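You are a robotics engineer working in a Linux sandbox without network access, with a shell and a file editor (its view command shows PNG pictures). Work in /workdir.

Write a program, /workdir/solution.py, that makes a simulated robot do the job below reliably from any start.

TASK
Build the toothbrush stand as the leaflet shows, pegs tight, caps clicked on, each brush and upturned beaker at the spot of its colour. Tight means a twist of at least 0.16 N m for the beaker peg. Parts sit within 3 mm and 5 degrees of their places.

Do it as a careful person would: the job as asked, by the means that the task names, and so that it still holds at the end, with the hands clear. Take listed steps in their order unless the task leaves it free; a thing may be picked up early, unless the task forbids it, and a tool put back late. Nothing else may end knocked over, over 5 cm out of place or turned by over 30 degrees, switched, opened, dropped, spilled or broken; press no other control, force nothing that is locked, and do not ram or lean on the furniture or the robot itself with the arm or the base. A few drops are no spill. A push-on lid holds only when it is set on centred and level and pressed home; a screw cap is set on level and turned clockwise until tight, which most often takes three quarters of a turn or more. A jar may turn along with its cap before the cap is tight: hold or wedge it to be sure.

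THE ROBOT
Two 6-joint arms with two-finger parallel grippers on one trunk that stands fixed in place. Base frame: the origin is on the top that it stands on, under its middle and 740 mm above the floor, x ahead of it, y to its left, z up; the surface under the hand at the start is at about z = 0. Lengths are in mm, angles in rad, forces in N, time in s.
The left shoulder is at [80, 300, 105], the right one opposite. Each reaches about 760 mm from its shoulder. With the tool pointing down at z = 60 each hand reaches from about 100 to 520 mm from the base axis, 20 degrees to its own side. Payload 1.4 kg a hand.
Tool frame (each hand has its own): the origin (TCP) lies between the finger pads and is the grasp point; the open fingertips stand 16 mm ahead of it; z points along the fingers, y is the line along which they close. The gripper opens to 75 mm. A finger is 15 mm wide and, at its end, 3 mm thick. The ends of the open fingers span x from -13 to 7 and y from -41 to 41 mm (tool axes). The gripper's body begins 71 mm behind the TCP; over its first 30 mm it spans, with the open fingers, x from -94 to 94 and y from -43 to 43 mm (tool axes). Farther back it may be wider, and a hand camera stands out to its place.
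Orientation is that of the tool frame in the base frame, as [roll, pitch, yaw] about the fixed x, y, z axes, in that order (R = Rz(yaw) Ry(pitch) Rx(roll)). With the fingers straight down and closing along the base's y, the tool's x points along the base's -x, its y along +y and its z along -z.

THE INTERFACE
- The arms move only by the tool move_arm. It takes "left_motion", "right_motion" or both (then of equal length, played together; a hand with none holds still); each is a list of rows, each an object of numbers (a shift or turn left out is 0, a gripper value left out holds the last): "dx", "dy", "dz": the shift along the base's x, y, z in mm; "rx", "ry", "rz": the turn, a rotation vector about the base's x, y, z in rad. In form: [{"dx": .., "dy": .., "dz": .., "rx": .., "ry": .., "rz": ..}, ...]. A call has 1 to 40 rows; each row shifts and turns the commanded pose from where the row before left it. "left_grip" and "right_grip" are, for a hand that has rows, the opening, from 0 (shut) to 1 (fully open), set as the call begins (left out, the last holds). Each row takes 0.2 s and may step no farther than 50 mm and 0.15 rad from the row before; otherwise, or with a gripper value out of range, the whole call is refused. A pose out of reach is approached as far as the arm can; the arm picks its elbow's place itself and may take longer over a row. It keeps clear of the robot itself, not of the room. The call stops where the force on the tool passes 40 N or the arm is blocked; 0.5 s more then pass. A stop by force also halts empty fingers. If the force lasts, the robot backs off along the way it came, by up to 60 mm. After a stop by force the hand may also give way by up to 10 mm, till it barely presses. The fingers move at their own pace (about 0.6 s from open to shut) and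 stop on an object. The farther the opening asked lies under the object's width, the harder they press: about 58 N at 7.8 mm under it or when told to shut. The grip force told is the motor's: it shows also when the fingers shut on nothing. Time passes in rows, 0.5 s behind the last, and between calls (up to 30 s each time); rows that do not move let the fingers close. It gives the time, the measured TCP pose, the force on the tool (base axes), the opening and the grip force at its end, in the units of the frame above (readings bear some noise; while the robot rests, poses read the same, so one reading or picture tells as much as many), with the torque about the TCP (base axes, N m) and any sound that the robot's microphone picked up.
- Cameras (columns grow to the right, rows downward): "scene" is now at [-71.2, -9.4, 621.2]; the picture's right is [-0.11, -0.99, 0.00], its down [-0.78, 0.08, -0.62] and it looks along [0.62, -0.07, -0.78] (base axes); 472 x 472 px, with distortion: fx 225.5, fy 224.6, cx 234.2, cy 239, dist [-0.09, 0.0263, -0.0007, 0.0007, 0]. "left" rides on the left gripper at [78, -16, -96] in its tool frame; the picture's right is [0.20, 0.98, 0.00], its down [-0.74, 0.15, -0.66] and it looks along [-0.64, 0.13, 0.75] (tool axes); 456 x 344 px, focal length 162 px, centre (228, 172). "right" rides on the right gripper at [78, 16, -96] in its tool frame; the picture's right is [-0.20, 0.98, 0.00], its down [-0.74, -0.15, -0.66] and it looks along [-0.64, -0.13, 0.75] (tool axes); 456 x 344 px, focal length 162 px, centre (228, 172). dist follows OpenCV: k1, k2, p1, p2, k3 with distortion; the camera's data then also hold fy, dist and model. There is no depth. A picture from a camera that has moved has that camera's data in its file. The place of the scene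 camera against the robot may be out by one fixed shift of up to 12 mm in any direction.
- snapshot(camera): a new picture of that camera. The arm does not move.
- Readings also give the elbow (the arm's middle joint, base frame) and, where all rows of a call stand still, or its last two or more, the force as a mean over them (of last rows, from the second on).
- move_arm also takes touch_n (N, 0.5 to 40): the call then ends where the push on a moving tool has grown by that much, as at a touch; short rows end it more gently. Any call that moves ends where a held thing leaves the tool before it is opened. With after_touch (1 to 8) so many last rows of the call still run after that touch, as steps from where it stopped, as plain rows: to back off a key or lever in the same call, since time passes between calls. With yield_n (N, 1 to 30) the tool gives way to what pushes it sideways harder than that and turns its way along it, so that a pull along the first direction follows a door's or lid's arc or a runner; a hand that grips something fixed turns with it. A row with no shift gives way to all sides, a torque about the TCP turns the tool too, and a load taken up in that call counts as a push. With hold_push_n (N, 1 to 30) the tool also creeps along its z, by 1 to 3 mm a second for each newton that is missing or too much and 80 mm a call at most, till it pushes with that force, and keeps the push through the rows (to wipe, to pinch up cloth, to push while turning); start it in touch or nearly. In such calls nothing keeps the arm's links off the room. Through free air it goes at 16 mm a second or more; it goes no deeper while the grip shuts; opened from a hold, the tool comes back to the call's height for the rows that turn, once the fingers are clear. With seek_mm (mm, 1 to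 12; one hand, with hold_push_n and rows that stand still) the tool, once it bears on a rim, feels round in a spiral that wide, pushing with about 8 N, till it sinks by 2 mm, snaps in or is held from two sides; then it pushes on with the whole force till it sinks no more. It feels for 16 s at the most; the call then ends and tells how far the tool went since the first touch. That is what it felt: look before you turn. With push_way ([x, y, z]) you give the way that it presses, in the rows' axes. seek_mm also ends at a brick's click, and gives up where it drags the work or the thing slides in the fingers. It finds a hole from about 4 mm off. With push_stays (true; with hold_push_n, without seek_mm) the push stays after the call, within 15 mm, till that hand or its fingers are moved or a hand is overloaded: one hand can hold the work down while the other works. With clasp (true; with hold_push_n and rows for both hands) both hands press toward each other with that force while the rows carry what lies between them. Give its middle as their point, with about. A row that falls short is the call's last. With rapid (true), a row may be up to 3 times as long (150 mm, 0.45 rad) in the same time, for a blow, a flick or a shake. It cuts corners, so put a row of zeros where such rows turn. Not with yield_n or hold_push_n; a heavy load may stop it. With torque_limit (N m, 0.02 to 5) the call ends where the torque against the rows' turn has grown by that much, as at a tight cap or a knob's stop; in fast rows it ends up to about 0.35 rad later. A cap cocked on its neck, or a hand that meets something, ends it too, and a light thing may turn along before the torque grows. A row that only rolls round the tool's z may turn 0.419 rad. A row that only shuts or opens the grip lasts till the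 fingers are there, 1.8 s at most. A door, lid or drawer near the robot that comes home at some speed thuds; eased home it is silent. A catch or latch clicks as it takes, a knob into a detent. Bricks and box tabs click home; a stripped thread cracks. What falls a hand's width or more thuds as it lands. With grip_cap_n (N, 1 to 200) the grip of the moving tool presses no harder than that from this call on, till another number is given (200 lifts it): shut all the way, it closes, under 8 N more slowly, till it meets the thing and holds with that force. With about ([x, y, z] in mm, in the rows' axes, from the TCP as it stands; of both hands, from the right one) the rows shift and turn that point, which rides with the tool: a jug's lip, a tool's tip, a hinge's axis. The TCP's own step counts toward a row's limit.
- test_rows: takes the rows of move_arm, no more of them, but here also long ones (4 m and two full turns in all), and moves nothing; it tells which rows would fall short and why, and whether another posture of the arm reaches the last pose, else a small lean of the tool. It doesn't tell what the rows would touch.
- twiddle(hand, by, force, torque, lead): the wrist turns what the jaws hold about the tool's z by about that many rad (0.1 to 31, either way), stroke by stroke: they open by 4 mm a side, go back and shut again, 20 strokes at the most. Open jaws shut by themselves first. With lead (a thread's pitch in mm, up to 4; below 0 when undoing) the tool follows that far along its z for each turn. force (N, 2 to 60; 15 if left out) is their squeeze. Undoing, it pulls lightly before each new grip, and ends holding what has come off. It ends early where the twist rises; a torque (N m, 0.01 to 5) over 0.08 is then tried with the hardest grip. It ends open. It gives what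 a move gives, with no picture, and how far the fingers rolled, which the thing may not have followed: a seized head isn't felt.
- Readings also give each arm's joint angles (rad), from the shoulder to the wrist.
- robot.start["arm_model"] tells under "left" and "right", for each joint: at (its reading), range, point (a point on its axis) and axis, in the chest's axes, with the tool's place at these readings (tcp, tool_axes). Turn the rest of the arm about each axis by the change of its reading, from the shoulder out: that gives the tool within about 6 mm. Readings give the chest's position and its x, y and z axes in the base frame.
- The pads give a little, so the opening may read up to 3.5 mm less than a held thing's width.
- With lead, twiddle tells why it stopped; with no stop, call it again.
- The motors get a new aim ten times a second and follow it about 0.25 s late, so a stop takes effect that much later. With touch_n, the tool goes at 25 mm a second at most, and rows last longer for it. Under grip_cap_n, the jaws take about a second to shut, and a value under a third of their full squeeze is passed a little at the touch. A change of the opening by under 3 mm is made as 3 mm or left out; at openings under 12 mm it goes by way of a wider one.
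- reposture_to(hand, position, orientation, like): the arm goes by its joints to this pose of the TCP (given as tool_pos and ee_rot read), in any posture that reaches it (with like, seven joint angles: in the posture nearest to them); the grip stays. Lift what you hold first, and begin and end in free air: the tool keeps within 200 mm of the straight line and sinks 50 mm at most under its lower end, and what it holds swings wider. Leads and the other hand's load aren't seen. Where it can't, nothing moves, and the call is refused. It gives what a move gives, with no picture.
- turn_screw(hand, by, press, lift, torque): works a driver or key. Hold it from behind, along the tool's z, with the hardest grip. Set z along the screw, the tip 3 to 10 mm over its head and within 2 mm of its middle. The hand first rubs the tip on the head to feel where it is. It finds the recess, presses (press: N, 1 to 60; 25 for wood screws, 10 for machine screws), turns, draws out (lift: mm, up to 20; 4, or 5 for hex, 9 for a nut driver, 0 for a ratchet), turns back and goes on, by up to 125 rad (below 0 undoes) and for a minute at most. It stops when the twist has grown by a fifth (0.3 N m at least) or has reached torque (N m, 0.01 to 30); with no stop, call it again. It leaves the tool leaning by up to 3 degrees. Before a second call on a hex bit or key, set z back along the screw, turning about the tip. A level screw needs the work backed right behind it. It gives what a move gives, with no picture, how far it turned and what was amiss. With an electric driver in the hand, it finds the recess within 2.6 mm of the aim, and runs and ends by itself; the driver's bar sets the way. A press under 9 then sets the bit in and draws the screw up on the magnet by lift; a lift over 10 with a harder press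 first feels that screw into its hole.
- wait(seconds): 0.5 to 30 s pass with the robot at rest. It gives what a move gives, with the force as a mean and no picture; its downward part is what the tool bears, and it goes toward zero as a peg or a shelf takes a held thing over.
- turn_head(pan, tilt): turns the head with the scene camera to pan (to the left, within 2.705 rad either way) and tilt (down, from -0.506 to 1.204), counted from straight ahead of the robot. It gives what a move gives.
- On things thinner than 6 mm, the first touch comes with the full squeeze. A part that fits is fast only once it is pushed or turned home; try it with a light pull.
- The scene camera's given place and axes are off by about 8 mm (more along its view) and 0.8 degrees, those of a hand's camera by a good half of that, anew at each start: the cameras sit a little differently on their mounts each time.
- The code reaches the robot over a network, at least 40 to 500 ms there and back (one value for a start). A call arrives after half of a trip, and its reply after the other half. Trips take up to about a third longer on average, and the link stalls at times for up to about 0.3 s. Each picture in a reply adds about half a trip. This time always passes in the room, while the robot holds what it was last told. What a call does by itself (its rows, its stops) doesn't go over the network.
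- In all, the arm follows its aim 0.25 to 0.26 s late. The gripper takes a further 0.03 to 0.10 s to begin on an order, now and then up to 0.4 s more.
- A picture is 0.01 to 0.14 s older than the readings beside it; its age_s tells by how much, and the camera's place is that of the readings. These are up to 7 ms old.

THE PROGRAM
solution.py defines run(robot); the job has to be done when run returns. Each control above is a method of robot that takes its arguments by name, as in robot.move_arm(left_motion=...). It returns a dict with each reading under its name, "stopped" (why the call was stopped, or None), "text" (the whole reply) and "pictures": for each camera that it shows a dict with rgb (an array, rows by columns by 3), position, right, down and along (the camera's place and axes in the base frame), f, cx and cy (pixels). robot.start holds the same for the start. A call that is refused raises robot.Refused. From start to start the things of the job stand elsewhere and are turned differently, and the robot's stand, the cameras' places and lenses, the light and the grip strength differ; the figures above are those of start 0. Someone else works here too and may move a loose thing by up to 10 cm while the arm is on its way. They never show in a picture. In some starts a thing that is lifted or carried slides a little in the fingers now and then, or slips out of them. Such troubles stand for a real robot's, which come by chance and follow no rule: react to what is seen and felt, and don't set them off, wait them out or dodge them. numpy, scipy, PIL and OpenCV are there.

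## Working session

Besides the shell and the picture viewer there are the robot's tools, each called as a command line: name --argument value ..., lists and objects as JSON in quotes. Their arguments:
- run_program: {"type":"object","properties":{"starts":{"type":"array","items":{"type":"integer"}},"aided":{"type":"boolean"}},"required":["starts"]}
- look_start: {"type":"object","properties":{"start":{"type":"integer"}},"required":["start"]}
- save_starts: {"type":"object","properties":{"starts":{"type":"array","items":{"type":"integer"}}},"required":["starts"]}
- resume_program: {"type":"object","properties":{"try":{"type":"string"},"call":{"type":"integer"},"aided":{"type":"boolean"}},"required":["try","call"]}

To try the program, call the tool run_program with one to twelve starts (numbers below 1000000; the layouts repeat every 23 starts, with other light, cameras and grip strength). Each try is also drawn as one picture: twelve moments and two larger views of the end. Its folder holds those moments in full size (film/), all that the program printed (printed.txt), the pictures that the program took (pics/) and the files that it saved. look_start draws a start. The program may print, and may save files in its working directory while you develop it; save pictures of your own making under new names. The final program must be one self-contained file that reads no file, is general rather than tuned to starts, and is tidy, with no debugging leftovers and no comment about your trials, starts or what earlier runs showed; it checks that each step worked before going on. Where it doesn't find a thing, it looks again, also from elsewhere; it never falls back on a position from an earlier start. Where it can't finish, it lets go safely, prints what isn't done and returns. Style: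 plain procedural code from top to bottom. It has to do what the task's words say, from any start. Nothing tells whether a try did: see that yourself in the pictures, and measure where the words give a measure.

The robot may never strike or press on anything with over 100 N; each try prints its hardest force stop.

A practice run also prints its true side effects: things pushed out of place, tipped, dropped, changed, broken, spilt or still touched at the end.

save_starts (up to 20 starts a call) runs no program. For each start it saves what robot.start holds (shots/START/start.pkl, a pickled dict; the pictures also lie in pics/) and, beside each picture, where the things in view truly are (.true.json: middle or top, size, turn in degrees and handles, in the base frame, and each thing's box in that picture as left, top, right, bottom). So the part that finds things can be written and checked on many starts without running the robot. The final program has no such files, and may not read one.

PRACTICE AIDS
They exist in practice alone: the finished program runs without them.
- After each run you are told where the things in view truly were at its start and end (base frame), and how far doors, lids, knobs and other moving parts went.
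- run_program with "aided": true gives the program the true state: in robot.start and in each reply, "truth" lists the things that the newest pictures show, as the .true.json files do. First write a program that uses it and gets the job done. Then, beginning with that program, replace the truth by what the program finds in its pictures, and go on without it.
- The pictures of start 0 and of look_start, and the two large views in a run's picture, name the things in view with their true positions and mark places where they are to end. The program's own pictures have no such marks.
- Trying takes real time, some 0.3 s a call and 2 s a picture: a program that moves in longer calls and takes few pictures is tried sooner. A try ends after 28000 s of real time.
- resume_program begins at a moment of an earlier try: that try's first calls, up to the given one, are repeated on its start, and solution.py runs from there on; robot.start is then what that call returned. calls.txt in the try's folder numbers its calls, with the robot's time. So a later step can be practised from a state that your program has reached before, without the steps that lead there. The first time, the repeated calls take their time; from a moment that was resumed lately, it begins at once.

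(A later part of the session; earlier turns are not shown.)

```bash
cd /workdir/dev; cat > t40.py <<'E'
"""t40.py start seed: brush costs by tilt and azimuth in the rack and on the foot"""
from t17 import *
m,W,foot=setup(int(sys.argv[1]),int(sys.argv[2]),6)
for t in m.named('beaker'): pass
placed=sys.argv[3].split(',') if len(sys.argv)>3 else []
T=m.open_tasks()
for t,pl in T:
    if t.paint in placed: t.pose=foot.pose@pl;t.place=pl;t.handled=True
g=m.grasps_of(m.KINDS['brush'])
for t,pl in T:
  if t.paint in placed: continue
  print(t.paint,t.pose[:3,3].round())
  for name,pose,joint in(('rack',t.pose,t.joint),('foot',foot.pose@pl,m.JOINTS['brush'])):
    for a in W.arms:
        C=m.assess(a,t,pose,joint);o=[]
        for k in np.argsort(C.ravel())[:5]:
            i,j=np.unravel_index(k,C.shape)
            if C[i,j]==np.inf: break
            st=[pose@g.poses[i,j]@m.shift(z=-z) for z in (0,g.back[i,j]/2,g.back[i,j])];J=m.joints_for(a,np.array(st),0,.35)
            c,r=m.robot_balls(a,J,m.hand_balls(a,25.5));D={}
            for ob in m.obstacles():
                if ob is not t and ob.name not in('pedestal',): D[ob.name[:3]+str(ob.paint)[0]]=(m.distances(c.reshape(-1,3),ob)-np.tile(r,3)).min()
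            n=min(D,key=D.get);o.append('%.0f%s/%d:%.1f(%s %.0f)'%(np.degrees(g.tilt[i]),"'"*(i>47),((j-18+12)%24-12)*15,C[i,j],n,D[n]))
        if o: print('   ',name,a.side[0],(C<np.inf).sum(),' '.join(o))
E
export OMP_NUM_THREADS=1; python t40.py 0 1;  python t40.py 10 1; python t40.py 9 1
```

```text
red [ 365. -355.    4.]
red [ 365. -405.    4.]
red [ 78. -85.   4.]Traceback (most recent call last):
  File "/workdir/dev/t40.py", line 23, in <module>
    n=min(D,key=D.get);o.append('%.0f%s/%d:%.1f(%s %.0f)'%(np.degrees(g.tilt[i]),"'"*(i>47),((j-18+12)%24-12)*15,C[i,j],n,D[n]))
                                                                                 ~~~^^~~~~~
TypeError: can't multiply sequence by non-int of type 'numpy.bool'
Traceback (most recent call last):
  File "/workdir/dev/t40.py", line 23, in <module>
    n=min(D,key=D.get);o.append('%.0f%s/%d:%.1f(%s %.0f)'%(np.degrees(g.tilt[i]),"'"*(i>47),((j-18+12)%24-12)*15,C[i,j],n,D[n]))
                                                                                 ~~~^^~~~~~
TypeError: can't multiply sequence by non-int of type 'numpy.bool'
Traceback (most recent call last):
  File "/workdir/dev/t40.py", line 23, in <module>
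    n=min(D,key=D.get);o.append('%.0f%s/%d:%.1f(%s %.0f)'%(np.degrees(g.tilt[i]),"'"*(i>47),((j-18+12)%24-12)*15,C[i,j],n,D[n]))
                                                                                 ~~~^^~~~~~
TypeError: can't multiply sequence by non-int of type 'numpy.bool'
```

```bash
cd /workdir/dev; sed -i 's/\*(i>47)/*int(i>47)/' t40.py; export OMP_NUM_THREADS=1; python t40.py 0 1 yellow,pink;  python t40.py 10 1; python t40.py 9 1
```

```text
red [ 365. -355.    4.]
    rack r 22 68/-15:1.0(brud 15) 75/-15:1.1(brud 15) 68/0:1.2(brud 11) 75/0:1.3(brud 14) 52/0:2.2(brud 7)
    foot l 16 60/-120:6.7(briw 10) 52/0:6.7(bruy 4) 60/0:7.1(bruy 4) 68/0:7.5(bruy 10) 52'/0:8.0(bruy 4)
    foot r 13 52/0:6.6(bruy 4) 60/0:7.0(bruy 4) 68/0:7.4(bruy 10) 68/15:7.4(bruy 5) 75/15:7.5(bruy 7)
dark [ 365. -395.    4.]
    rack r 24 68/15:1.2(brur 15) 68/0:1.3(brur 11) 75/0:1.3(brur 14) 75/15:1.3(brur 15) 68/30:1.7(brur 15)
    foot l 11 52/0:7.0(capd 3) 60/0:7.0(capd 3) 68/-15:7.3(capd 3) 68/0:7.4(capd 3) 75/-15:7.6(capd 3)
    foot r 12 52/0:6.6(capd 3) 60/0:6.9(capd 3) 68/0:7.3(capd 3) 52'/0:7.9(capd 3) 60'/0:8.3(capd 3)
red [ 365. -405.    4.]
    rack r 19 68/0:1.3(brup 11) 75/0:1.3(brup 14) 52/0:2.1(brud 7) 60/0:2.4(brup 8) 75'/0:2.7(brup 14)
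    foot l 17 45/0:6.3(briw 9) 52/0:6.5(briw 9) 60/-120:6.5(briw 10) 60/0:6.9(briw 10) 45'/0:7.4(briw 11)
    foot r 23 68/60:3.0(briw 10) 68/75:3.0(briw 10) 75/60:3.6(briw 11) 68'/60:4.2(briw 11) 60'/45:4.4(briw 11)
yellow [ 365. -485.    4.]
    rack r 23 68/15:1.3(brud 15) 68/0:1.4(brud 11) 75/0:1.4(brud 14) 68/30:1.5(brud 15) 75/15:2.1(brud 15)
    foot l 21 68/-60:2.8(briw 10) 60/0:2.8(briw 10) 60/-135:2.9(briw 10) 68/0:3.6(briw 10) 68/-135:3.8(briw 10)
    foot r 20 38/0:2.3(briw 8) 45/0:2.4(briw 9) 52/0:2.5(briw 9) 68/30:2.8(briw 10) 75/30:3.2(briw 11)
pink [ 365. -365.    4.]
    rack r 22 68/0:1.2(brur 11) 75/0:1.3(brur 14) 68/-60:1.4(brur 19) 52/0:2.1(brur 7) 60/0:2.4(brur 8)
    foot l 27 68/-60:2.7(briw 10) 60/-120:2.8(briw 10) 60/-135:2.8(briw 10) 68/-15:3.0(briw 10) 75/-45:3.1(briw 11)
    foot r 11 38/0:2.2(briw 8) 45/0:2.3(briw 9) 52/0:2.4(briw 9) 38'/0:3.2(briw 10) 68/15:3.3(briw 10)
dark [ 365. -445.    4.]
    rack r 19 68/0:1.3(brur 11) 75/0:1.3(brur 14) 52/0:2.1(bruy 7) 60/0:2.4(brur 8) 75'/0:2.8(brur 14)
    foot l 28 60/-120:2.8(capd 9) 68/-75:3.0(briw 10) 68/-60:3.0(capd 9) 68/-120:3.4(capd 9) 75/-60:3.6(capd 8)
    foot r 2 38/0:6.0(capd 2) 38'/0:6.9(capd 3)
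red [ 78. -85.   4.]
    rack r 17 60/-180:1.9(brup 11) 52/-180:2.3(brup 8) 45/-180:2.5(brup 8) 68/165:2.5(brud 9) 60/165:2.8(brud 8)
    foot r 27 60/120:2.5(briw 10) 68/120:3.1(briw 10) 68/75:3.2(briw 10) 60'/120:3.9(briw 11) 75/120:4.0(briw 11)
yellow [  21. -141.    4.]
    foot r 33 52/150:2.2(briw 9) 60/135:2.4(briw 10) 60/120:2.5(briw 10) 60/150:2.5(briw 10) 68/135:2.7(briw 10)
pink [106. -57.   4.]
    rack l 13 -15/60:0.6(brur 21) 60/-105:1.1(brur 23) 68/-90:1.3(beao 25) 60'/-90:2.5(brur 30) 68/-105:2.5(brur 23)
    rack r 31 -15/30:0.9(brur 13) 60/-180:1.5(brur 11) -15/15:2.2(brur 7) 52/-180:2.2(brur 8) 45/-165:2.3(brur 9)
    foot r 30 52/150:2.2(briw 9) 60/135:2.4(briw 10) 60/150:2.5(briw 10) 52/165:2.5(briw 9) 60/165:2.6(briw 10)
dark [  49. -113.    4.]
    rack r 5 45/-180:4.3(bruy 8) 45'/-180:5.0(bruy 8) 52'/-180:5.3(bruy 8) 38/-180:6.4(bruy 2) 38'/-180:7.8(bruy 2)
    foot r 18 60/120:6.4(capd 3) 60/-180:6.8(capd 3) 60/135:7.2(capd 2) 68/-180:7.4(capd 3) 52/-180:7.5(capd 3)
```

```bash
cd /workdir; python - <<'E'
import sys;sys.path.insert(0,'dev')
from ed import sub
sub('j_grasp','''        risk = (2 / (np.maximum(room, 0) + 1)).sum(0) + 0.5 * joint.deep * np.maximum(9 - room.min(0), 0)
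        costs[k[0][some], k[1][some]] += np.where(room.min(0) > 0.5, risk, np.inf)
''','''        costs[k[0][some], k[1][some]] += np.where(room.min(0) > 0.5, (2 / (np.maximum(room, 0) + 1)).sum(0), np.inf)
    for hold, copy in np.argwhere(costs < np.inf) if thing.name == "brush" else []:
        costs[hold, copy] += crowding(arm, thing, tools[hold, copy])
''')
sub('j_grasp','''def assess(arm, thing, pose, joint):''','''def crowding(arm, brush, tool):
    """The cost of coming near the other brushes with the open hand, as they lean over at the lightest touch."""
    balls = hand_balls(arm, brush.kind.holds[0][2] + 2 * SPARE)
    centres = carry(tool @ shift(z=[0, -12, -24, -36]), balls[:, :3]).reshape(-1, 3)
    rooms = [(distances(centres, other) - np.tile(balls[:, 3], 4)).min() for other in obstacles()
             if other.name == "brush" and other is not brush]
    return 0.5 * np.maximum(10 - np.array(rooms), 0).sum()


def assess(arm, thing, pose, joint):''')
s=open('src/j_grasp.py').read();i=s.index('def best_move(tasks)')
s=s[:i]+'''def outlook(tasks):
    """For each of some brushes, what it costs to place them all if that one goes first.

    One that needs a stopover had better go early, while holes are still free.
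    """
    totals = []
    for thing, place in tasks:
        move, pose = plan(thing, place, 0), thing.pose
        thing.pose = named("foot")[0].pose @ place
        later = min(outlook([task for task in tasks if task[0] is not thing]), default=0)
        thing.pose = pose
        totals.append(later + (move.cost if move else 30 - len(tasks)))
    return totals


def choose(tasks):
    """The best next move for any of some things with their places. One that is already on the foot goes on first."""
    tasks = [task for task in tasks if task[0].support is named("foot")[0]] or tasks
    if tasks[0][0].name == "brush":
        moves = (plan(*tasks[k], count) for k in np.argsort(outlook(tasks)) for count in (0, 1))
    else:
        moves = sorted(filter(None, [plan(*task, 0) for task in tasks]), key=lambda move: move.cost) \\
            or (plan(*task, count) for count in (60, 150, 300) for task in tasks)
    for move in filter(None, moves):
        return move
    look_closely(tasks[0][0])
    raise Setback("no way to take the %s to its place" % tasks[0][0].name)
'''
open('src/j_grasp.py','w').write(s)
sub('/workdir/dev/t8.py',"W.spots=np.eye(6)","W.spots=np.eye(6);m.look_closely=lambda t:0")
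E
cd dev; export OMP_NUM_THREADS=1; (python t8.py 0,1,2,3,4,5,6,8,9,10,11 1 brush > ../v/a.txt & python t8.py 12,13,14,15,16,17,18,19,20,21,22 1 brush > ../v/b.txt; wait); cat ../v/a.txt ../v/b.txt | sed 's/| dish.*| brus//'
```

```text
0 18s   r68:10r0 r68:9y15 r30:8d0 r68:9p0
1 19s   r68:11r0 r68:9y15 r30:8d0 r68:10p0
2 22s   r68:10r0 r68:9y15 r30:8d0 r68:10p0
3 19s   r68:11r0 r68:9y45 r30:8d0 r68:10p0
4 21s   r68:10r0 r68:9y15 r30:8d0 r68:10p0
5 22s   r68:10r0 r68:9y30 r30:8d0 r68:10p0
6 19s   r68:11r0 r68:9y30 r30:8d0 r68:10p0
8 20s   r68:10r0 r68:9y30 r30:8d0 r68:10p0
9 31s   r68:12r165 r52:8p165 r52:18d-180 l-15:17y60 r68:11y165
10 19s   r68:14r15 r68:10y30 r38:8d0 r68:12p15
11 21s   r68:10r0 r68:9y15 r30:8d0 r68:10p0
12 17s   r68:10r0 r68:9y30 r30:8d0 r68:10p0
13 22s   r68:11r0 r68:9y30 r30:8d0 r68:10p0
14 20s   r68:11r0 r68:9y15 r30:8d0 r68:10p0
15 29s   r68:12r165 r52:8p165 r52:18d-180 l-15:17y60 r68:11y165
16 20s   r68:12r0 r68:9y15 r30:8d0 r68:9p0
17 20s   r68:14r15 r68:10y15 r30:8d0 r68:12p15
18 18s   r68:11r0 r68:9y30 r30:8d0 r68:10p0
19 17s   r68:14r15 r68:10y15 r38:8d0 r68:12p15
20 19s   r68:11r0 r68:9y15 r30:8d0 r68:10p0
21 20s   r68:11r0 r68:9y15 r30:8d0 r68:10p0
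22 32s   r68:12r165 r52:8p165 r52:18d-180 l-15:17y60 r68:11y165
```

```bash
cd /workdir; grep -n "beaker is not where" -B4 -A3 runs/029_start50/log.txt | cut -c1-190 | head -50; grep -n "peg is not where" -B3 -A4 runs/029_start38/log.txt | cut -c1-190
```

```text
318-== checkpoint 384 t=908 cpu=119
319-#385  look scene foot8/0 leaf9/1 brus6/0 brid!2/1 dish10/0
320-move beaker orange right tilt -30 cost 7.5 [ 262. -206.   32.] t=908
321-#388  look right foot9/2 rack9/2 brus6/2 brus8/1 brus8/1 brus8/0 beak!9/7 peg6/0
322:Setback: the beaker is not where it was
323-== checkpoint 388 t=923 cpu=120
324-#389  look scene foot8/0 leaf9/1 rack8/0 hold9/0 brus8/0 brus10/0 brus9/0 brid8/0 dish9/0 beak9/1 beak9/0 peg7/0 cap10/0
325-move beaker orange right tilt 120 cost 17.0 [ 131. -136.   28.] t=923
--
329-== checkpoint 392 t=940 cpu=130
330-#393  look scene foot8/0 leaf9/1 rack7/0 hold8/0 brus7/0 brus9/1 brus8/1 brid8/0 dish9/0 beak9/0 beak9/1 peg7/0 cap10/0
331-move beaker orange right tilt -30 cost 7.5 [ 262. -206.   32.] t=940
332-#395  look right foot9/2 rack9/2 brus6/1 brus7/0 brus8/1 brus7/0 beak!9/6 peg8/0
333:Setback: the beaker is not where it was
334-== checkpoint 395 t=947 cpu=131
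335-#396  look scene foot8/0 leaf9/1 rack8/0 hold9/0 brus8/0 brus10/0 brus10/0 brid8/0 dish9/0 beak9/0 beak9/0 peg7/0 cap10/0
336-move beaker orange right tilt -30 cost 7.4 [ 262. -206.   32.] t=947
337-#398  look right foot9/0 rack9/1 brus6/0 brus7/1 brus8/1 brus7/1 beak!9/7 peg8/0
338:Setback: the beaker is not where it was
339-== checkpoint 398 t=951 cpu=133
340-#399  look scene foot8/0 leaf9/1 rack8/0 hold9/0 brus7/0 brus10/0 brus8/1 brid9/0 dish9/0 beak9/0 beak9/1 peg7/0 cap10/0
341-move beaker orange right tilt -30 cost 7.4 [ 262. -206.   32.] t=951
342-#401  look right foot9/1 rack9/1 brus6/1 brus8/0 brus8/1 brus6/0 beak!9/8 peg7/0
343:Setback: the beaker is not where it was
344-== checkpoint 401 t=955 cpu=135
345-#402  look scene foot8/0 leaf9/1 rack8/1 hold8/0 brus8/0 brus8/0 brus9/0 brid8/0 dish9/0 beak9/0 beak10/1 peg7/0 cap10/0
346-move beaker orange right tilt -30 cost 7.4 [ 262. -206.   32.] t=955
347-#404  look right foot9/2 rack9/1 brus6/0 brus8/0 brus8/1 brus6/0 beak!9/7 peg8/0
348:Setback: the beaker is not where it was
349-== checkpoint 404 t=959 cpu=137
350-#405  look scene foot8/0 leaf9/1 rack8/0 hold9/0 brus7/0 brus8/0 brus10/0 brid8/1 dish9/0 beak9/0 beak10/1 peg7/0 cap10/0
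351-move beaker orange right tilt 7 cost 7.6 [ 262. -206.   32.] t=959
162-#182  look scene foot9/1 leaf10/1 rack9/1 hold8/0 brus8/0 brus6/0 brus7/0 brus!5/0 brid7/1 beak9/0 beak9/1 peg6/0 cap10/1
163-move peg white left tilt -52 cost 14.8 [300. 430.   0.] t=332
164-#184  look left foot8/1 peg!4/1
165:Setback: the peg is not where it was
166-== checkpoint 184 t=361 cpu=69
167-#185  look scene foot8/1 leaf10/1 rack9/1 hold7/0 brus8/0 brus6/0 brus7/0 brus6/0 brid8/1 beak10/0 beak9/1 peg6/0 cap9/1 cap10/0
168-#187  look left peg8/1
169-#188  look scene foot9/1 leaf10/1 rack9/1 hold8/0 brus8/0 brus!5/0 brus7/0 brus!5/0 brid8/1 beak10/0 beak8/1 peg6/1 peg6/0 cap9/0 cap10/0
170-move peg white left tilt -45 cost 14.8 [120. 460.   0.] t=366
171-#190  look left peg!5/1
172:Setback: the peg is not where it was
173-== checkpoint 190 t=392 cpu=92
174-#191  look scene foot8/1 leaf10/1 rack9/1 hold7/0 brus7/0 brus7/0 brus7/0 brus!5/0 brid7/1 beak9/0 beak9/1 peg7/0 cap9/0 cap10/0
175-#193  look left peg8/3
176-#194  look scene foot8/1 leaf10/1 rack9/1 hold9/0 brus7/0 brus!5/0 brus7/0 brus!5/0 brid8/1 beak10/0 beak9/1 peg6/1 peg6/0 cap9/0 cap10/0
```

```bash
cd /workdir; cat src/i_survey.py
```

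```text
# ---------------------------------------------------------------- looking round

def middle_of(thing, pose=None):
    return carry(thing.pose if pose is None else pose, thing.points.mean(0))


def find(thing, view, near=None, least=0):
    """Looks for a thing in a picture: in the holes that it may be in, else on the table."""
    for support, pose, joint in thing.haunts if view.arm else []:
        if support.pose is not None and try_guesses(thing, view, [support.pose @ pose], least, support):
            thing.joint = joint
            return True
    if thing.name in FIXTURES and not thing.handled:
        name, holes, depth = FIXTURES[thing.name]
        fixture, foot = named(name)[0], named("foot")[0]
        if fixture.pose is None or not view.arm or norm(fixture.pose[:3, 3] - eye_of(view)[0][:3, 3]) > 420:
            return False
        taken = [other.pose[:2, 3] for other in named(thing.name) if other.pose is not None]
        poses = [pose_of(foot.pose[:3, :3], carry(fixture.pose, [x, 0, depth])) for x in holes]
        poses = [pose for pose in poses if all(norm(pose[:2, 3] - at) > 15 for at in taken)]
        return try_guesses(thing, view, poses, least, fixture)
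    poses = guesses(thing, view, unexplained(view, stage(view)), thing.kind.rests[:None if thing.handled else 1])
    poses = [pose for pose in poses if near is None or norm(carry(pose, thing.points.mean(0)) - near) < 140]
    return try_guesses(thing, view, [pose for pose in poses if thing.name != "leaflet" or pose[:2, Y] @ pose[:2, 3] > 0], least)


def lose(thing, near):
    """Takes a thing off the map; the search for it begins near a point."""
    if thing.support:
        thing.haunts = [(thing.support, inv(thing.support.pose) @ thing.pose, thing.joint)]
    thing.pose, thing.place, thing.joint, thing.stops = None, None, JOINTS["table"], []
    thing.handled, thing.engaged = True, False
    world.unseen, world.interest = table_points(), near


def find_again(thing, view, least):
    """A thing that shows badly may have been moved; it stays where it is on the map unless it shows better close by."""
    group = [(part, part.pose) for part in [thing] + riders(thing)]
    for part, _ in group:
        part.pose = None
    before = group[0][1]
    found = find(thing, view, carry(before, thing.points.mean(0)), least)
    for part, pose in group[found:]:
        part.pose = pose
        if found:
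            pose = thing.pose @ inv(before) @ pose
            believe(part, pose, doubt_of(pose, 0.8, 0.3, 0.01, 0.03), thing)
    if found: print("moved", thing.name, carry(before, thing.points.mean(0)).round(), middle_of(thing).round())  # dev
    return found


def read_spots(view):
    """Adds up how much each spot on the foot looks like each paint."""
    seen = carry(expected(named("foot")[0], view)[0], SPOTS)
    pixels, scenery = pixels_of(view, seen), stage(view)
    free = (first_hits(scenery.things, seen)[0] > 0.99) & ~behind_arms(scenery, seen) \
        & (pixels > 3).all(1) & (pixels < np.array(view.rgb.shape[1::-1]) - 4).all(1)
    world.spots = world.spots + np.array([lookup(likeness(view, paint), pixels[None])[0] * free for paint in SPOT_PAINTS])


def study(view, first=()):
    """Learns what a picture has to tell: tracks the known things and looks for the missing ones."""
    eye, seen = eye_of(view)[0][:3, 3], {}
    ahead = [thing.support for thing in first if thing.support and thing.support.pose is not None] + list(first)
    known = [thing for thing in world.things if thing.pose is not None and not thing.holder and not any(thing is t for t in ahead)]
    for thing in ahead + sorted(known, key=lambda thing: (thing.name != "foot", norm(middle_of(thing) - eye))):
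        if thing.name == "foot" or any(thing is t for t in first):
            seen[id(thing)] = track(thing, view, 0.8)
        elif not view.arm or norm(middle_of(thing) - eye) < 520:
            seen[id(thing)] = track(thing, view)
    if seen.get(id(named("foot")[0])):
        read_spots(view)
    missing = [thing for thing in world.things if thing.pose is None]
    for thing in missing:
        seen[id(thing)] = find(thing, view)
    if missing:
        pixels = pixels_of(view, carry(inv(eye_of(view)[0]), world.unseen))
        bare = cv2.erode(np.pad(likeness(view, "table")[2:-2, 2:-2], 2), np.ones((5, 5)))
        world.unseen = world.unseen[(lookup(bare, pixels[None])[0] < 0.4) | (norm(world.unseen - eye, axis=1) > 1000)] \
            if len(world.unseen) else world.unseen
    print("  look", view.arm.side if view.arm else "scene", " ".join("%s%s%s" % (t.name[:4], "" if seen[id(t)] else "!", "%d/%d" % (t.sighting.quality * 10, t.sighting.surprise) if t.sighting else "") for t in world.things if seen.get(id(t)) is not None and t.pose is not None))  # dev
    return [seen[id(thing)] for thing in first]


def snap(camera):
    return view_of(camera, world.robot.snapshot(camera=camera)["pictures"][camera])


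def lookouts(arm, targets, distance):
    """Clear postures from which the hand's camera sees one of the targets, ahead of the fingers."""
    count = 500
    targets = np.array(targets)[RANDOM.integers(len(targets), size=count)]
    outward = np.arctan2(*(targets - arm.shoulder[:3, 3]).T[1::-1]) + RANDOM.normal(0, 0.6, count)
    tools = shift(*targets.T) @ turn(Z, outward) @ turn(Y, PI - RANDOM.uniform(-0.1, 1.0, count)) \
        @ turn(Z, RANDOM.uniform(-1.4, 1.4, count)) @ shift(0, 0, 96 - distance * RANDOM.uniform(0.85, 1.25, count))
    joints = joints_for(arm, tools, 0, 0)
    joints = joints[~np.isnan(joints[:, 0])]
    return joints[clearance(arm, joints, FULL_GAP) > 30] if len(joints) else joints


def in_view(arm, joints, points, beside=None):
    """Which points lie in the free part of the hand camera's picture, unless something or the other arm hides them."""
    to_eye, other = inv(true_frames(arm, joints)[6] @ arm.mount.pose), other_arm(arm)
    centres, radii = robot_balls(other, other.rest if beside is None else beside, hand_balls(other, other.gap))
    x, y, z = carry(to_eye, points).T
    inside = (np.abs(x) < 1.25 * z) & (y > -z) & (y < -0.2 * z) & (z < 480)
    things = [(thing, to_eye @ thing.pose) for thing in world.things + world.fixed if thing.pose is not None and not thing.holder]
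    inside[inside] = first_hits(things, np.c_[x, y, z][inside])[0] > 1 - 25 / z[inside]
    return inside & ~behind_arms(Bag(centres=carry(to_eye, centres), radii=radii), np.c_[x, y, z])


def look_from(options):
    """Takes a picture from the first of some arms' postures that can be reached, and tells which that was."""
    for arm, joints in options[:6]:
        try:
            go(arm, joints)
        except NoWay:
            continue
        study(snap(arm.side))
        return arm
    return None


def look_closely(thing):
    """Looks at a thing from up to two other postures. True once it is seen."""
    outline = carry(thing.pose, thing.points)
    for _ in range(2):
        options = [(arm, joints) for arm in world.arms for joints in lookouts(arm, [middle_of(thing)], 250)[:40]]
        options.sort(key=lambda option: travel(option[1], option[0].joints) / 2000 - in_view(*option, outline).mean())
        thing.sighting = None
        if look_from(options) and convincing(thing.sighting):
            return True
    return False


def calibrate(arm, count):
    """Views the foot from postures as unlike as can be, which shows the arm's errors."""
    foot, done, scale = named("foot")[0], [], np.array([2, 2, 2, 2, 2, 1])
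    top = carry(foot.pose, foot.points[foot.points[:, 2] > 10])
    for _ in range(count):
        options = lookouts(arm, carry(foot.pose, [(x, 0, FOOT_TOP) for x in (-90, 0, 90)]), 290)
        novelty = np.minimum(cdist(options * scale, done).min(1), 1.6) if done else 0
        options = options[np.argsort(travel(options, arm.joints) / 600 - novelty)][:30]
        if look_from([(arm, joints) for joints in options if in_view(arm, joints, top).mean() > 0.55]):
            done.append(arm.joints * scale)


def table_points():
    grid = np.stack(np.meshgrid(np.arange(-300, 800, 30), np.arange(-800, 801, 30), 0), -1).reshape(-1, 3).astype(float)
    return np.array([point for point in grid if over_table(point)])


def likely_places(missing):
    """Points worth a look, with their worth: over a fixture whose parts are missing, else table not yet seen bare."""
    for name, (holder, holes, depth) in FIXTURES.items():
        fixture = named(holder)[0]
        if fixture.pose is not None and any(thing.name == name and not thing.handled for thing in missing):
            heights = depth + np.array([0.4, 1]) * KINDS[name].points[:, 2].max()
            return carry(fixture.pose, [(x, 0, z) for x in holes for z in heights]), np.ones(2 * len(holes))
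    known = [thing for thing in world.things + world.fixed if thing.pose is not None and not thing.holder]
    world.unseen = world.unseen[np.min([distances(world.unseen + [0, 0, 5], thing) for thing in known], 0) > 15]
    if len(world.unseen) < 5:
        world.unseen = table_points()
    return world.unseen, np.exp(-(norm(world.unseen - world.interest, axis=1) / 400) ** 2)


def explore(wanted):
    """Looks round until the wanted things are found."""
    for count in range(17):
        missing = [thing for thing in wanted if thing.pose is None]
        if not missing:
            return
        if count == 16:
            raise Setback("could not find: " + ", ".join(thing.name for thing in missing))
        points, worth = likely_places(missing)
        options = [(arm, joints) for arm in world.arms
                   for joints in lookouts(arm, RANDOM.choice(points, 50, p=worth / worth.sum()), 300)[:40]]
        options.sort(key=lambda option: -worth @ in_view(*option, points)
                     / (1500 + travel(option[1], option[0].joints) + RANDOM.uniform(0, 600)))
        arm = look_from(options)
        if arm:
            world.unseen = world.unseen[~in_view(arm, arm.joints, world.unseen)]
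        study(snap("scene"))


def rise(arm):
    """Lifts the hand straight up from where it starts, leaning it outward as far as the wrist needs."""
    tool = tool_now(arm)
    path = joints_for(arm, shift(z=np.linspace(15, max(235 - tool[2, 3], 15), 8)) @ tool, lean=0.9)
    if not np.isnan(path[0, 0]):
        glide(arm, path[~np.isnan(path[:, 0])], FULL_GAP)
    arm.rest = arm.joints


def choose_rest(arm):
    """A folded posture, swung out of the other arm's way if there is room."""
    swings = np.arange(-1.0, 1.3, 0.1)
    options = np.array([[-arm.sign * swing, -0.45, 1.5, 1.25, 0, 0] for swing in swings])
    arm.rest = options[np.argmax(clearance(arm, options, FULL_GAP) - 8 * np.abs(swings - 0.5))]


def survey():
    pictures, foot = world.robot.start["pictures"], named("foot")[0]
    for arm in world.arms:
        view = view_of(arm.side, pictures[arm.side])
        track(view.hands[arm.side], view)
    view = view_of("scene", pictures["scene"])
    map_table(view)
    world.unseen = table_points()
    study(view)
    for arm in world.arms:
        rise(arm)
    view = snap("scene")
    map_table(view)
    study(view)
    if foot.pose is None:
        raise Setback("could not find the foot")
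    back = carry(inv(foot.pose), np.c_[world.table, 0 * world.table[:, 0]])[:, 1].max()
    print("back", back)  # dev
    world.fixed.append(Bag(name="wall", paint=None, holder=None, pose=foot.pose,
                           solids=[box(0, back + 50, 0, 900, 2000, 100), box(0, back - 80, 0, 220, 2000, 160)]))
    world.interest = foot.pose[:3, 3]
    for arm in world.arms:
        choose_rest(arm)
        go(arm, arm.rest)
        arm.parked = True
    study(snap("scene"))
    for arm in world.arms:
        calibrate(arm, 4)
        study(snap("scene"))
    explore(world.things)
    anchor = foot.pose

    def measure():
        slopes = np.zeros((6, len(world.covariance)))
        slopes[:, foot.slot] = np.diag(10 / MODEL_ERROR)
        return untwist(inv(anchor) @ foot.pose) * 10 / MODEL_ERROR, slopes
    absorb(measure)
```

```bash
cd /workdir/dev; cat > t41.py <<'E'
"""t41.py run n: the first thing's fits"""
from st import *
v,first=restore('/workdir/runs/%s/st_%04d.pkl'%(sys.argv[1],int(sys.argv[2])));t=first[0];W=S.world
pose,slopes=S.expected(t,v);cov=slopes@W.covariance@slopes.T+np.diag(2*t.coarse*S.MODEL_ERROR)**2+S.vagueness(t,pose)
print('at',t.pose[:3,3],'sd',np.sqrt(np.diag(cov))*[1,1,1,1e3,1e3,1e3],'joints',v.arm.joints)
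for name,c in (('plain',cov),('play',cov+S.play_of(t)@S.play_of(t).T),('wide',cov+np.diag([10,10,10,.05,.05,.05])**2)):
    s=S.fit(v,S.stage(v),t,pose,S.root_of(c));print(name,'q %.2f n %d s %.1f'%(s.quality,s.count,s.surprise),S.untwist(np.linalg.inv(pose)@s.best)*[1,1,1,1e3,1e3,1e3])
E
export OMP_NUM_THREADS=1; for n in 388 395 404; do python t41.py 029_start50 $n; done;  for n in 184 190; do python t41.py 029_start38 $n; done; python st.py 029_start50 388 395 pre=1 crop=0,0,456,270 sc=2 >/dev/null; cp ../v/st.png ../v/a.png;  python st.py 029_start38 184 190 pre=1 crop=0,0,456,270 sc=2 > /dev/null; python -c "
import cv2,numpy as np
cv2.imwrite('/workdir/v/st.png',cv2.resize(np.vstack([cv2.imread('/workdir/v/a.png'),cv2.imread('/workdir/v/st.png')]),None,fx=.8,fy=.8))"
```

```text
at [ 272.81 -347.62    0.03] sd [0.97 1.06 0.97 5.17 5.01 5.3 ] joints [-0.83  0.08  1.97  1.4  -0.39  0.98]
plain q 0.97 n 104 s 7.2 [ -1.15   0.19  -6.32 -14.12  -3.66   2.33]
play q 0.96 n 102 s 6.2 [ -0.84  -0.39  -6.65 -22.97  -8.87   0.39]
wide q 0.96 n 100 s 1.0 [ -0.81  -0.46  -7.85 -26.44 -12.96  -7.04]
at [ 271.93 -346.87   -0.04] sd [1.08 0.99 0.97 5.19 5.33 5.58] joints [-0.85  0.03  2.02  1.38 -0.4   1.04]
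plain q 0.95 n 103 s 6.9 [ -0.07  -0.87  -6.1    3.85 -13.2    1.88]
play q 0.95 n 101 s 6.2 [  0.12  -0.09  -6.63  15.88 -17.31   1.48]
wide q 0.95 n 101 s 1.0 [  0.04  -0.14  -7.78  18.52 -18.43 -17.55]
at [ 271.74 -347.26   -0.02] sd [1.15 0.96 0.91 4.89 4.99 5.38] joints [-0.87  0.01  2.04  1.37 -0.41  1.05]
plain q 0.92 n 107 s 7.9 [ 2.47 -1.06 -6.83 -1.2  -2.56  0.57]
play q 0.94 n 109 s 7.1 [  2.94  -2.58  -7.22 -20.95  -7.54   0.03]
wide q 0.93 n 101 s 0.9 [  2.38  -1.87  -8.1  -12.66   1.27  -6.64]
at [364.58 542.62  14.19] sd [ 0.82  1.23  0.95 12.67  5.2   5.61] joints [ 0.21  0.17  1.95  0.91 -0.59 -1.23]
plain q 0.46 n 25 s 1.1 [-0.75 -0.38 -0.55  0.29  1.59 -0.02]
play q 0.45 n 24 s 0.9 [-0.48 -0.79 -3.2  -0.94  6.67  3.72]
wide q 0.44 n 24 s 0.8 [ 0.17 -1.19 -6.62 -0.97 10.25 20.66]
at [366.21 543.13  13.97] sd [ 0.82  1.43  1.14 14.67  5.4   5.67] joints [ 0.26  0.19  1.99  0.75 -0.7  -1.12]
plain q 0.52 n 33 s 1.8 [ -0.86  -1.86   0.11 -11.9    3.58  -0.18]
play q 0.51 n 33 s 1.0 [ -1.07  -1.85   0.41 -12.07   5.66   2.34]
wide q 0.53 n 34 s 0.4 [ -1.03  -1.84   0.54 -12.22   5.34   7.53]
```

View /workdir/v/st.png

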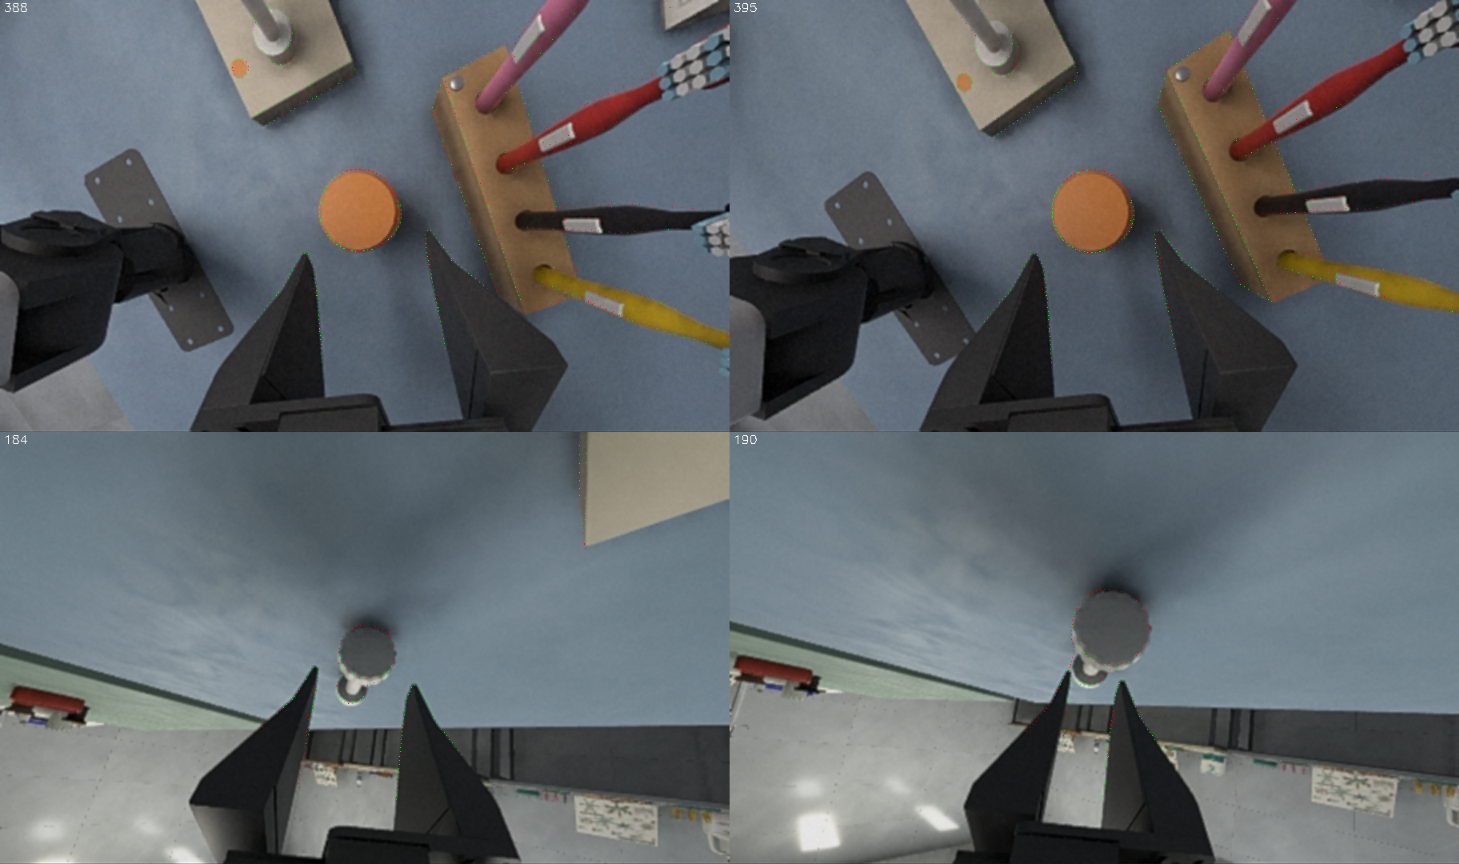

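```bash
cd /workdir; python - <<'E'
import sys;sys.path.insert(0,'dev')
from ed import sub
sub('e_vision','''    That is how far off a thing is, how it leans toward the camera and, the more if seen from the side, how it is turned.
''','''    That is how far off a thing is, above all if seen end on, how it leans toward the camera, and how it is turned.
''')
sub('e_vision','''    root = with_spin(np.c_[np.r_[ray, 0, 0, 0], np.r_[np.cross(middle, across), across]], 0.7 + 4 * abs(across[Y])) * thing.vague
''','''    root = np.c_[np.r_[ray / np.clip(2 * norm(across), 0.2, 1), 0, 0, 0], np.r_[np.cross(middle, across), across]]
    root = with_spin(root, 0.7 + 4 * abs(across[Y])) * thing.vague
''')
sub('j_grasp','''    foot = named("foot")[0]
    if thing.engaged and norm(thing.pose[:3, 3] - (foot.pose @ place)[:3, 3]) > 20:
        return None
''','''    foot = named("foot")[0]
    there = occupant(thing.name, foot.pose @ place)
    if there is not thing and (there or thing.engaged):
        return None
''')
sub('j_grasp','''def stopovers(thing, count):''','''def occupant(name, pose):
    """The thing of a kind that is at a pose, or None."""
    return next((thing for thing in obstacles() if thing.name == name and norm(thing.pose[:3, 3] - pose[:3, 3]) < 17), None)


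def stopovers(thing, count):''')
sub('j_grasp','''            if all(norm(other.pose[:3, 3] - pose[:3, 3]) > 15 for other in named("brush") if other.pose is not None):
''','''            if not occupant("brush", pose):
''')
sub('j_grasp','''    """The best next move for any of some things with their places. One that is already on the foot goes on first."""
    tasks = [task for task in tasks if task[0].support is named("foot")[0]] or tasks
''','''    """The best next move for any of some things with their places."""
''')
E
cd dev; export OMP_NUM_THREADS=1;for n in 388 395 404; do python t41.py 029_start50 $n; done | grep plain;  (python t8.py 0,9,10 2 > ../v/a.txt & python t8.py 15,17,3 2 > ../v/b.txt; wait); cat ../v/a.txt ../v/b.txt; sed -n 1,40p fakebot.py
```

```text
plain q 0.92 n 98 s 2.9 [-1.86  2.13 -8.03  7.1   1.39  0.71]
plain q 0.93 n 100 s 2.6 [-1.69 -1.91 -8.02 -3.82  3.71  0.74]
plain q 0.96 n 110 s 3.3 [ 3.11 -0.78 -8.15  1.06 -7.99  0.16]
0 71s  | dish l-7:7 | post l0:6 l22:6 | brid r0:7 | cap r0:7 l0:7 | peg l-52:17 l0:8(4.0) l52:15 r0:8(4.2) | beak r7:7 r-15:8 | brus r68:10r0 r68:9y15 r30:8d0 r68:10p0
9 87s  | dish l-15:7 | post l0:6 l0:6 | brid l0:7 | cap l0:7 l0:7 | peg l75:15 l0:8(4.2) l112:21 l60:15 l0:8(4.3) | beak l7:8 l45:10 | brus r68:12r165 r52:9p165 r52:18d-180 l-15:17y60 r68:11y165
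10 68s  | dish l15:8 | post l0:6 l30:6 | brid r0:7 | cap l0:7 r0:7 | peg l82:21 r52:15 r0:8(4.5) r-52:15 r0:8(4.1) | beak r7:7 r7:7 | brus r68:14r15 r68:9y30 r30:8d0 r68:12p15
15 101s  | dish l-15:7 | post l0:6 l0:6 | brid l0:7 | cap l0:7 l0:7 | peg l-52:15 l0:8(4.2) l-45:15 l0:8(4.3) | beak l-30:7 NOROUTE1 l-30:7 | brus r68:12r165 r52:8p165 r52:19d-180 l-15:17y60 r68:11y165
17 65s  | dish r-15:7 | post l0:6 l30:6 | brid r22:7 | cap r0:7 r-7:7 | peg l-98:21 l52:14 r0:8(4.5) l-45:15 r0:8(4.2) | beak r7:7 r22:8 | brus r68:14r15 r68:10y15 r30:8d0 r68:12p15
3 58s  | dish r-15:7 | post l0:6 l22:6 | brid r0:7 | cap l0:7 r0:7 | peg l-52:16 l0:9(4.2) l60:15 r0:8(4.2) | beak r22:8 r7:8 | brus r68:11r0 r68:9y30 r30:8d0 r68:10p0
"""offline stand-in: python fakebot.py start [seed] [trouble]; runs /workdir/solution.py"""
from fake import *
import os,runpy
from scipy.spatial.transform import Rotation as Rot
inv=np.linalg.inv
COL=dict(table=(0,0,0),cream=(.42,.03,.4),white=(.31,.01,.5),paper=(.34,.0,.35),dark=(.2,0,-1.2),wood=(.82,.08,-.05),green=(.18,.38,-.3),orange=(1.4,.08,-.1),yellow=(1.5,.5,0),pink=(.5,-.33,.1),red=(1.3,-.45,-.5),wall=(.17,-.01,.1))
def rgb(p):
    a,g,l=np.array(COL[p])+[-.42,0,4.65];m=l-g/3
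    return np.exp([m+a/2,m+g,m-a/2])-4
class Refused(Exception): pass
class Fake:
    Refused=Refused
    def __init__(s,start,seed,trouble):
        s.m,s.v0=truth_world(start);m=s.m;s.W=W=m.world;s.R=R=np.random.default_rng(seed);s.t=0;s.trouble=trouble
        s.st=pickle.load(open(f'/workdir/shots/{start}/start.pkl','rb'));W.scene.pose=m.twist(R.normal(size=6)*[6,6,6,.01,.01,.01]);W.spots=np.eye(6)
        W.things=[t for t in W.things if t.pose is not None]
        s.places=[(n,m.named('foot')[0].pose@p) for st in m.places() for n,_,p in st]+[('brush',m.named('rack')[0].pose@m.shift(x,0,4)) for x in(-60,-20,20,60)]
        for a in W.arms:
            a.joints=m.solve(a.shoulder,a.command);a.errors[:6]=R.normal(size=6)*[.008,.012,.02,.04,.015,.04];a.errors[12:]=0
            a.base.pose=m.shift(*(a.command-m.tool_now(a))[:3,3]*[1,.3,0.2])@a.base.pose;a.mount.pose=a.mount.pose@m.twist(R.normal(size=6)*[3,3,3,.006,.006,.006])
        s.start=dict(s.reply(),pictures={c:s.render(c) for c in('scene','left','right')})
    def reply(s,stopped=None,text=''):
        r=dict(time_s=s.t,stopped=stopped,text=text)
        for a in s.W.arms:
            T=s.m.chain(a.shoulder,a.joints)[6];h=a.side
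            r.update({h+'_tool_pos':T[:3,3].tolist(),h+'_ee_rot':Rot.from_matrix(T[:3,:3]).as_euler('xyz').tolist(),h+'_finger_gap':a.gap,h+'_force':[0,0,0],h+'_grasp_force':0,h+'_wrist_torque':[0,0,0.7*(a.held is not None and a.held.name=='peg')]})
        return r
    def render(s,c):
        m=s.m;a=next((a for a in s.W.arms if a.side==c),None);p=dict(s.st['pictures'][c])
        if a:
            G=m.chain(a.shoulder,a.joints)[6]@a.given_mount;p.update(position=G[:3,3],right=G[:3,0],down=G[:3,1],along=G[:3,2])
        v=m.Bag(arm=a,given=m.given_pose(p),focal=np.array([p['f'],p.get('fy',p['f'])]),middle=np.array([p['cx'],p['cy']])-.5,lens=np.array(p.get('dist',[0.]*5)),joints={b.side:b.joints for b in s.W.arms},
            hands={b.side:m.Bag(name='hand',paint='dark',solids=m.hand_solids(b.gap),gap=b.gap,holder=b,pose=np.eye(4),slot=None) for b in s.W.arms})
        H,Wd=np.shape(p['rgb'])[:2];Hc=210 if a else H;S=m.stage(v);eye=m.eye_of(v)[0];S.things=[e for e in S.things if e[0].name!='wall']
        def shade(px):
            rays=m.rays_of(v,px);d,o=m.first_hits(S.things,rays)
            w=rays@eye[:3,:3].T;dt=eye[2,3]/np.maximum(-w[:,2],1e-4);L=m.carry(inv(m.named('foot')[0].pose),eye[:3,3]+w*dt[:,None])
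            out=np.where(((abs(L[:,0])<760)&(L[:,1]<510)&(L[:,1]>-400))[:,None],rgb('table'),rgb('wall'))
            for n,(t,P) in enumerate(S.things):
                k=np.flatnonzero(o==n)
```

```bash
cd /workdir; sed -i "s/h+'_force':\[0,0,0\],/h+'_force':[0,0,0],h+'_joint angles':[0]*7,/" dev/fakebot.py; grep -n "def reposture_to" -A3 dev/fakebot.py | cut -c1-200; python dev/build.py setbacks=15; cp -r src v/src_bak8
```

```text
123:    def reposture_to(s,hand,position,orientation):
124-        a=s.arm(hand);a.command=s.m.pose_of(Rot.from_euler('xyz',orientation).as_matrix(),np.array(position));s.step(a);return s.reply()
125-    def twiddle(s,hand,**kw):
126-        a=s.arm(hand);s.grip(a,a.gap+8);s.t+=15;return s.reply(text='the twist reached the torque')
```

```bash
cd /workdir/dev; sed -i 's/def reposture_to(s,hand,position,orientation):/def reposture_to(s,hand,position,orientation,like):/' fakebot.py; export OMP_NUM_THREADS=1; timeout 570 python fakebot.py 1 3 2>&1 | tail -50 | cut -c1-160
```

```text
placed post wood [0. 0. 0.] 0.004 yaw 0.01 q 1.00 t=132
move post wood left tilt 30 cost 6.0 [ 241. -192.    7.] t=132
   [fake] placed post [-0.1 -0.  -0. ]
placed post wood [ 0.2 -0.1 -0.1] 0.002 yaw -0.01 q 1.00 t=167
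move bridge wood right tilt 0 cost 6.6 [ 241. -106.  101.] t=167
   [fake] placed bridge [ 0. -0. -0.]
placed bridge wood [-0.1  0.1  0.1] 0.001 yaw 3.13 q 1.00 t=210
move cap dark left tilt 0 cost 7.3 [241. -20. 113.] t=210
clicked True -0.2
   [fake] placed cap [-0. -0.  0.]
move cap dark left tilt -30 cost 14.6 [120.  40.   0.] t=247
move cap dark right tilt -7 cost 7.3 [ 242. -192.  113.] t=277
clicked True -0.1
   [fake] placed cap [ 0. -0. -0.]
move peg white left tilt 52 cost 14.4 [ 420. -140.    0.] t=320
move peg white right tilt 0 cost 8.1 [ 242. -251.   21.] t=354
   [fake] placed peg [ 0.  -0.1 -0. ]
move peg white left tilt 52 cost 14.4 [390. -80.   0.] t=411
move peg white right tilt 0 cost 8.3 [240.  39.  21.] t=446
   [fake] placed peg [ 0.1 -0.   0. ]
move beaker green right tilt 7 cost 7.2 [240.  39.  33.] t=499
   [fake] placed beaker [ 0.1 -0.  -0. ]
placed beaker green [ 0.4  0.  -0. ] 0.005 yaw -1.82 q 0.80 t=550
move beaker orange right tilt -22 cost 7.3 [ 242. -251.   33.] t=556
   [fake] CLEARANCE -8.1
   [fake] placed beaker [-0.  -0.1 -0. ]
placed beaker orange [0.4 0.1 0. ] 0.006 yaw -2.10 q 0.94 t=603
move brush red right tilt 75 cost 11.5 [241. -52.  18.] t=611
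   [fake] placed brush [ 0.1  0.  -0. ]
placed brush red [0.3 0.  0.2] 0.002 yaw -0.02 q 1.00 t=690
move brush yellow right tilt 68 cost 9.4 [241. -88.  18.] t=696
   [fake] placed brush [-6.1 -3.8  0.2]
placed brush yellow [-0.7 -0.   0.9] 0.016 yaw -0.03 q 0.99 t=780
move brush dark right tilt 30 cost 7.8 [ 241. -160.   18.] t=785
   [fake] CLEARANCE -6.4
   [fake] CLEARANCE -7.1
   [fake] placed brush [ 0. -0. -0.]
   [fake] CLEARANCE -6.1
placed brush dark [ 0.1 -0.  -0.1] 0.000 yaw 0.00 q 0.95 t=842
move brush pink right tilt 68 cost 9.6 [ 241. -124.   18.] t=848
   [fake] placed brush [ 0.1 -0.  -0. ]
placed brush pink [ 0.4  0.2 -0.1] 0.002 yaw -0.01 q 1.00 t=928
placed beaker green [ 0.1  0.1 -0. ] 0.001 yaw -1.80 q 0.87 t=955
placed beaker orange [-0.  0.  0.] 0.008 yaw -2.10 q 0.83 t=955
placed brush red [0.8 0.5 0.4] 0.011 yaw 0.01 q 0.97 t=955
placed brush yellow [-0.1 -0.1 -0. ] 0.003 yaw 0.01 q 0.91 t=955
placed brush pink [ 0.1 -0.1 -0.2] 0.003 yaw 0.04 q 0.96 t=955
placed brush dark [ 0.2 -0.1 -0.1] 0.006 yaw 0.03 q 0.97 t=955
The stand is built.
END t=960 cpu=244
```

```bash
cd /workdir/dev; grep -n "CLEARANCE" -B4 fakebot.py | cut -c1-260; f=$(ls -t /workdir/v/*/log.txt /tmp/*/log.txt 2>/dev/null | head -1); echo $f; grep -n "^move brush yellow" -A42 $f | cut -c1-150
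```

```text
109-                    t=a.held;p=m.tool_now(a)[:2,3]+s.R.normal(size=2)*30;a.held=t.holder=None;a.gap=0;rest=t.kind.rests[s.R.integers(len(t.kind.rests))]
110-                    s.put(t,p,rest);print('   [fake] DROP',t.name,m.middle_of(t).round());a.command=m.chain(a.shoulder,a.joints)[6]
111-                    return s.reply('the held thing left the tool')
112-            c=m.clearance(a,Q,a.gap,ignoring=None)
113:            if c.min()<-4 and len(rows)>1: print('   [fake] CLEARANCE',c.min().round(1))
/tmp/fake1/log.txt
573:move brush yellow right tilt 68 cost 9.4 [241. -88.  18.] t=696
574-      #393 move_arm None ['a click']
575-      #394 move_arm None ['a click']
576-#395  look right rack10/1 brus10/1 brus10/1 brus10/2
577-      #396 move_arm None ['a click']
578-#397  look right rack10/1 brus10/2 brus10/1 brus9/2
579-      #398 move_arm None ['a click']
580-    reach [ 0.4 -0.4 -0.1]
581-      #399 move_arm None ['a click']
582-    gap 10.486201372339004 0
583-      #400 move_arm None ['a click']
584-#401  look right brus9/2 brus10/2 brus10/2
585-    held [ 1.236 -0.111  0.009 -0.025  0.003 -0.01 ] 10.486201372339004
586-      #402 move_arm None ['a click']
587-#403  look right brus10/0 brus9/1
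588-    held [ 1.334 -0.181  0.04  -0.039  0.002 -0.016] 10.486201372339004
589-      #404 move_arm None ['a click']
590-    watch 100 options, worth 2.08 [ 88.  84. 261.]
591-      #405 move_arm None ['a click']
592-#406  look left foot9/0 hold!4/0 post10/0 post10/0 brus9/1 brus9/1 brid9/0 dish10/0 beak8/0 beak6/0 cap10/0
593-#407  look right brus10/0 brus9/1
594-    held [ 1.282 -0.261  0.567 -0.046  0.002 -0.019] 10.486201372339004
595-      #408 move_arm None ['a click']
596-    peck [ 0.   0.3 86.7 -1.3 -5.4 -0.1] [0 0 0] t=737
597-      #409 move_arm None ['a click']
598-#410  look left foot9/0 hold!4/0 post10/0 post10/0 brus9/1 brus10/0 brid9/0 dish10/0 beak8/0 beak!4/0 cap10/0
599-#411  look right leaf9/0 post10/0 post10/0 brus9/2 brus10/1 brid8/2 beak10/0 cap10/0 cap10/0
600-    held [ 1.179 -0.319  0.564 -0.053  0.002 -0.021] 10.486201372339004
601-      #412 move_arm None ['a click']
602-    peck [ 0.1  0.1  7.1  0.9  3.3 -0. ] [0 0 0] t=745
603-      #413 move_arm None ['a click']
604-#414  look left foot9/0 hold!4/0 post10/0 post10/0 brus9/1 brus9/0 brid9/0 dish10/0 beak8/0 cap10/0
605-#415  look right foot10/0 leaf9/0 post10/0 post10/0 brus9/1 brus10/1 brid9/0 dish10/0 beak10/0 beak10/0 cap10/0 cap10/0
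606-    held [ 1.195 -0.346  0.603 -0.058  0.003 -0.023] 10.486201372339004
607-      #416 move_arm None ['a click']
608-    centre [ 1.3 -0.4 -0. ] [ 0.4  0.  -0.6 -3.2 -1.5 -0.2] [0 0 0] t=750
609-#417  look left foot9/0 hold!4/0 post10/0 brus9/1 brus9/0 brid9/0 dish10/0 beak8/0 cap10/0
610-#418  look right foot10/0 leaf10/0 post10/0 post10/0 brus10/1 brus9/1 brid10/0 dish9/0 beak9/0 beak8/0 cap10/0 cap10/0
611-    held [ 1.059 -0.362  0.566 -0.063  0.003 -0.026] 10.486201372339004
612-          seen [ 1.3 -0.1 -0. ] [ 0.1  0.  -0.5 -3.1 -0.5  5.6] [0 0 0] t=750
613-      #419 move_arm None ['a click']
614-    centre [ 1.3 -0.1 -0. ] [ 0.1  0.  -0.5 -3.1 -0.5 -0.2] [0 0 0] t=753
615-#420  look left foot9/0 hold!4/0 post10/0 brus9/1 brus9/0 brid9/0 dish10/0 beak8/0 cap10/0
```

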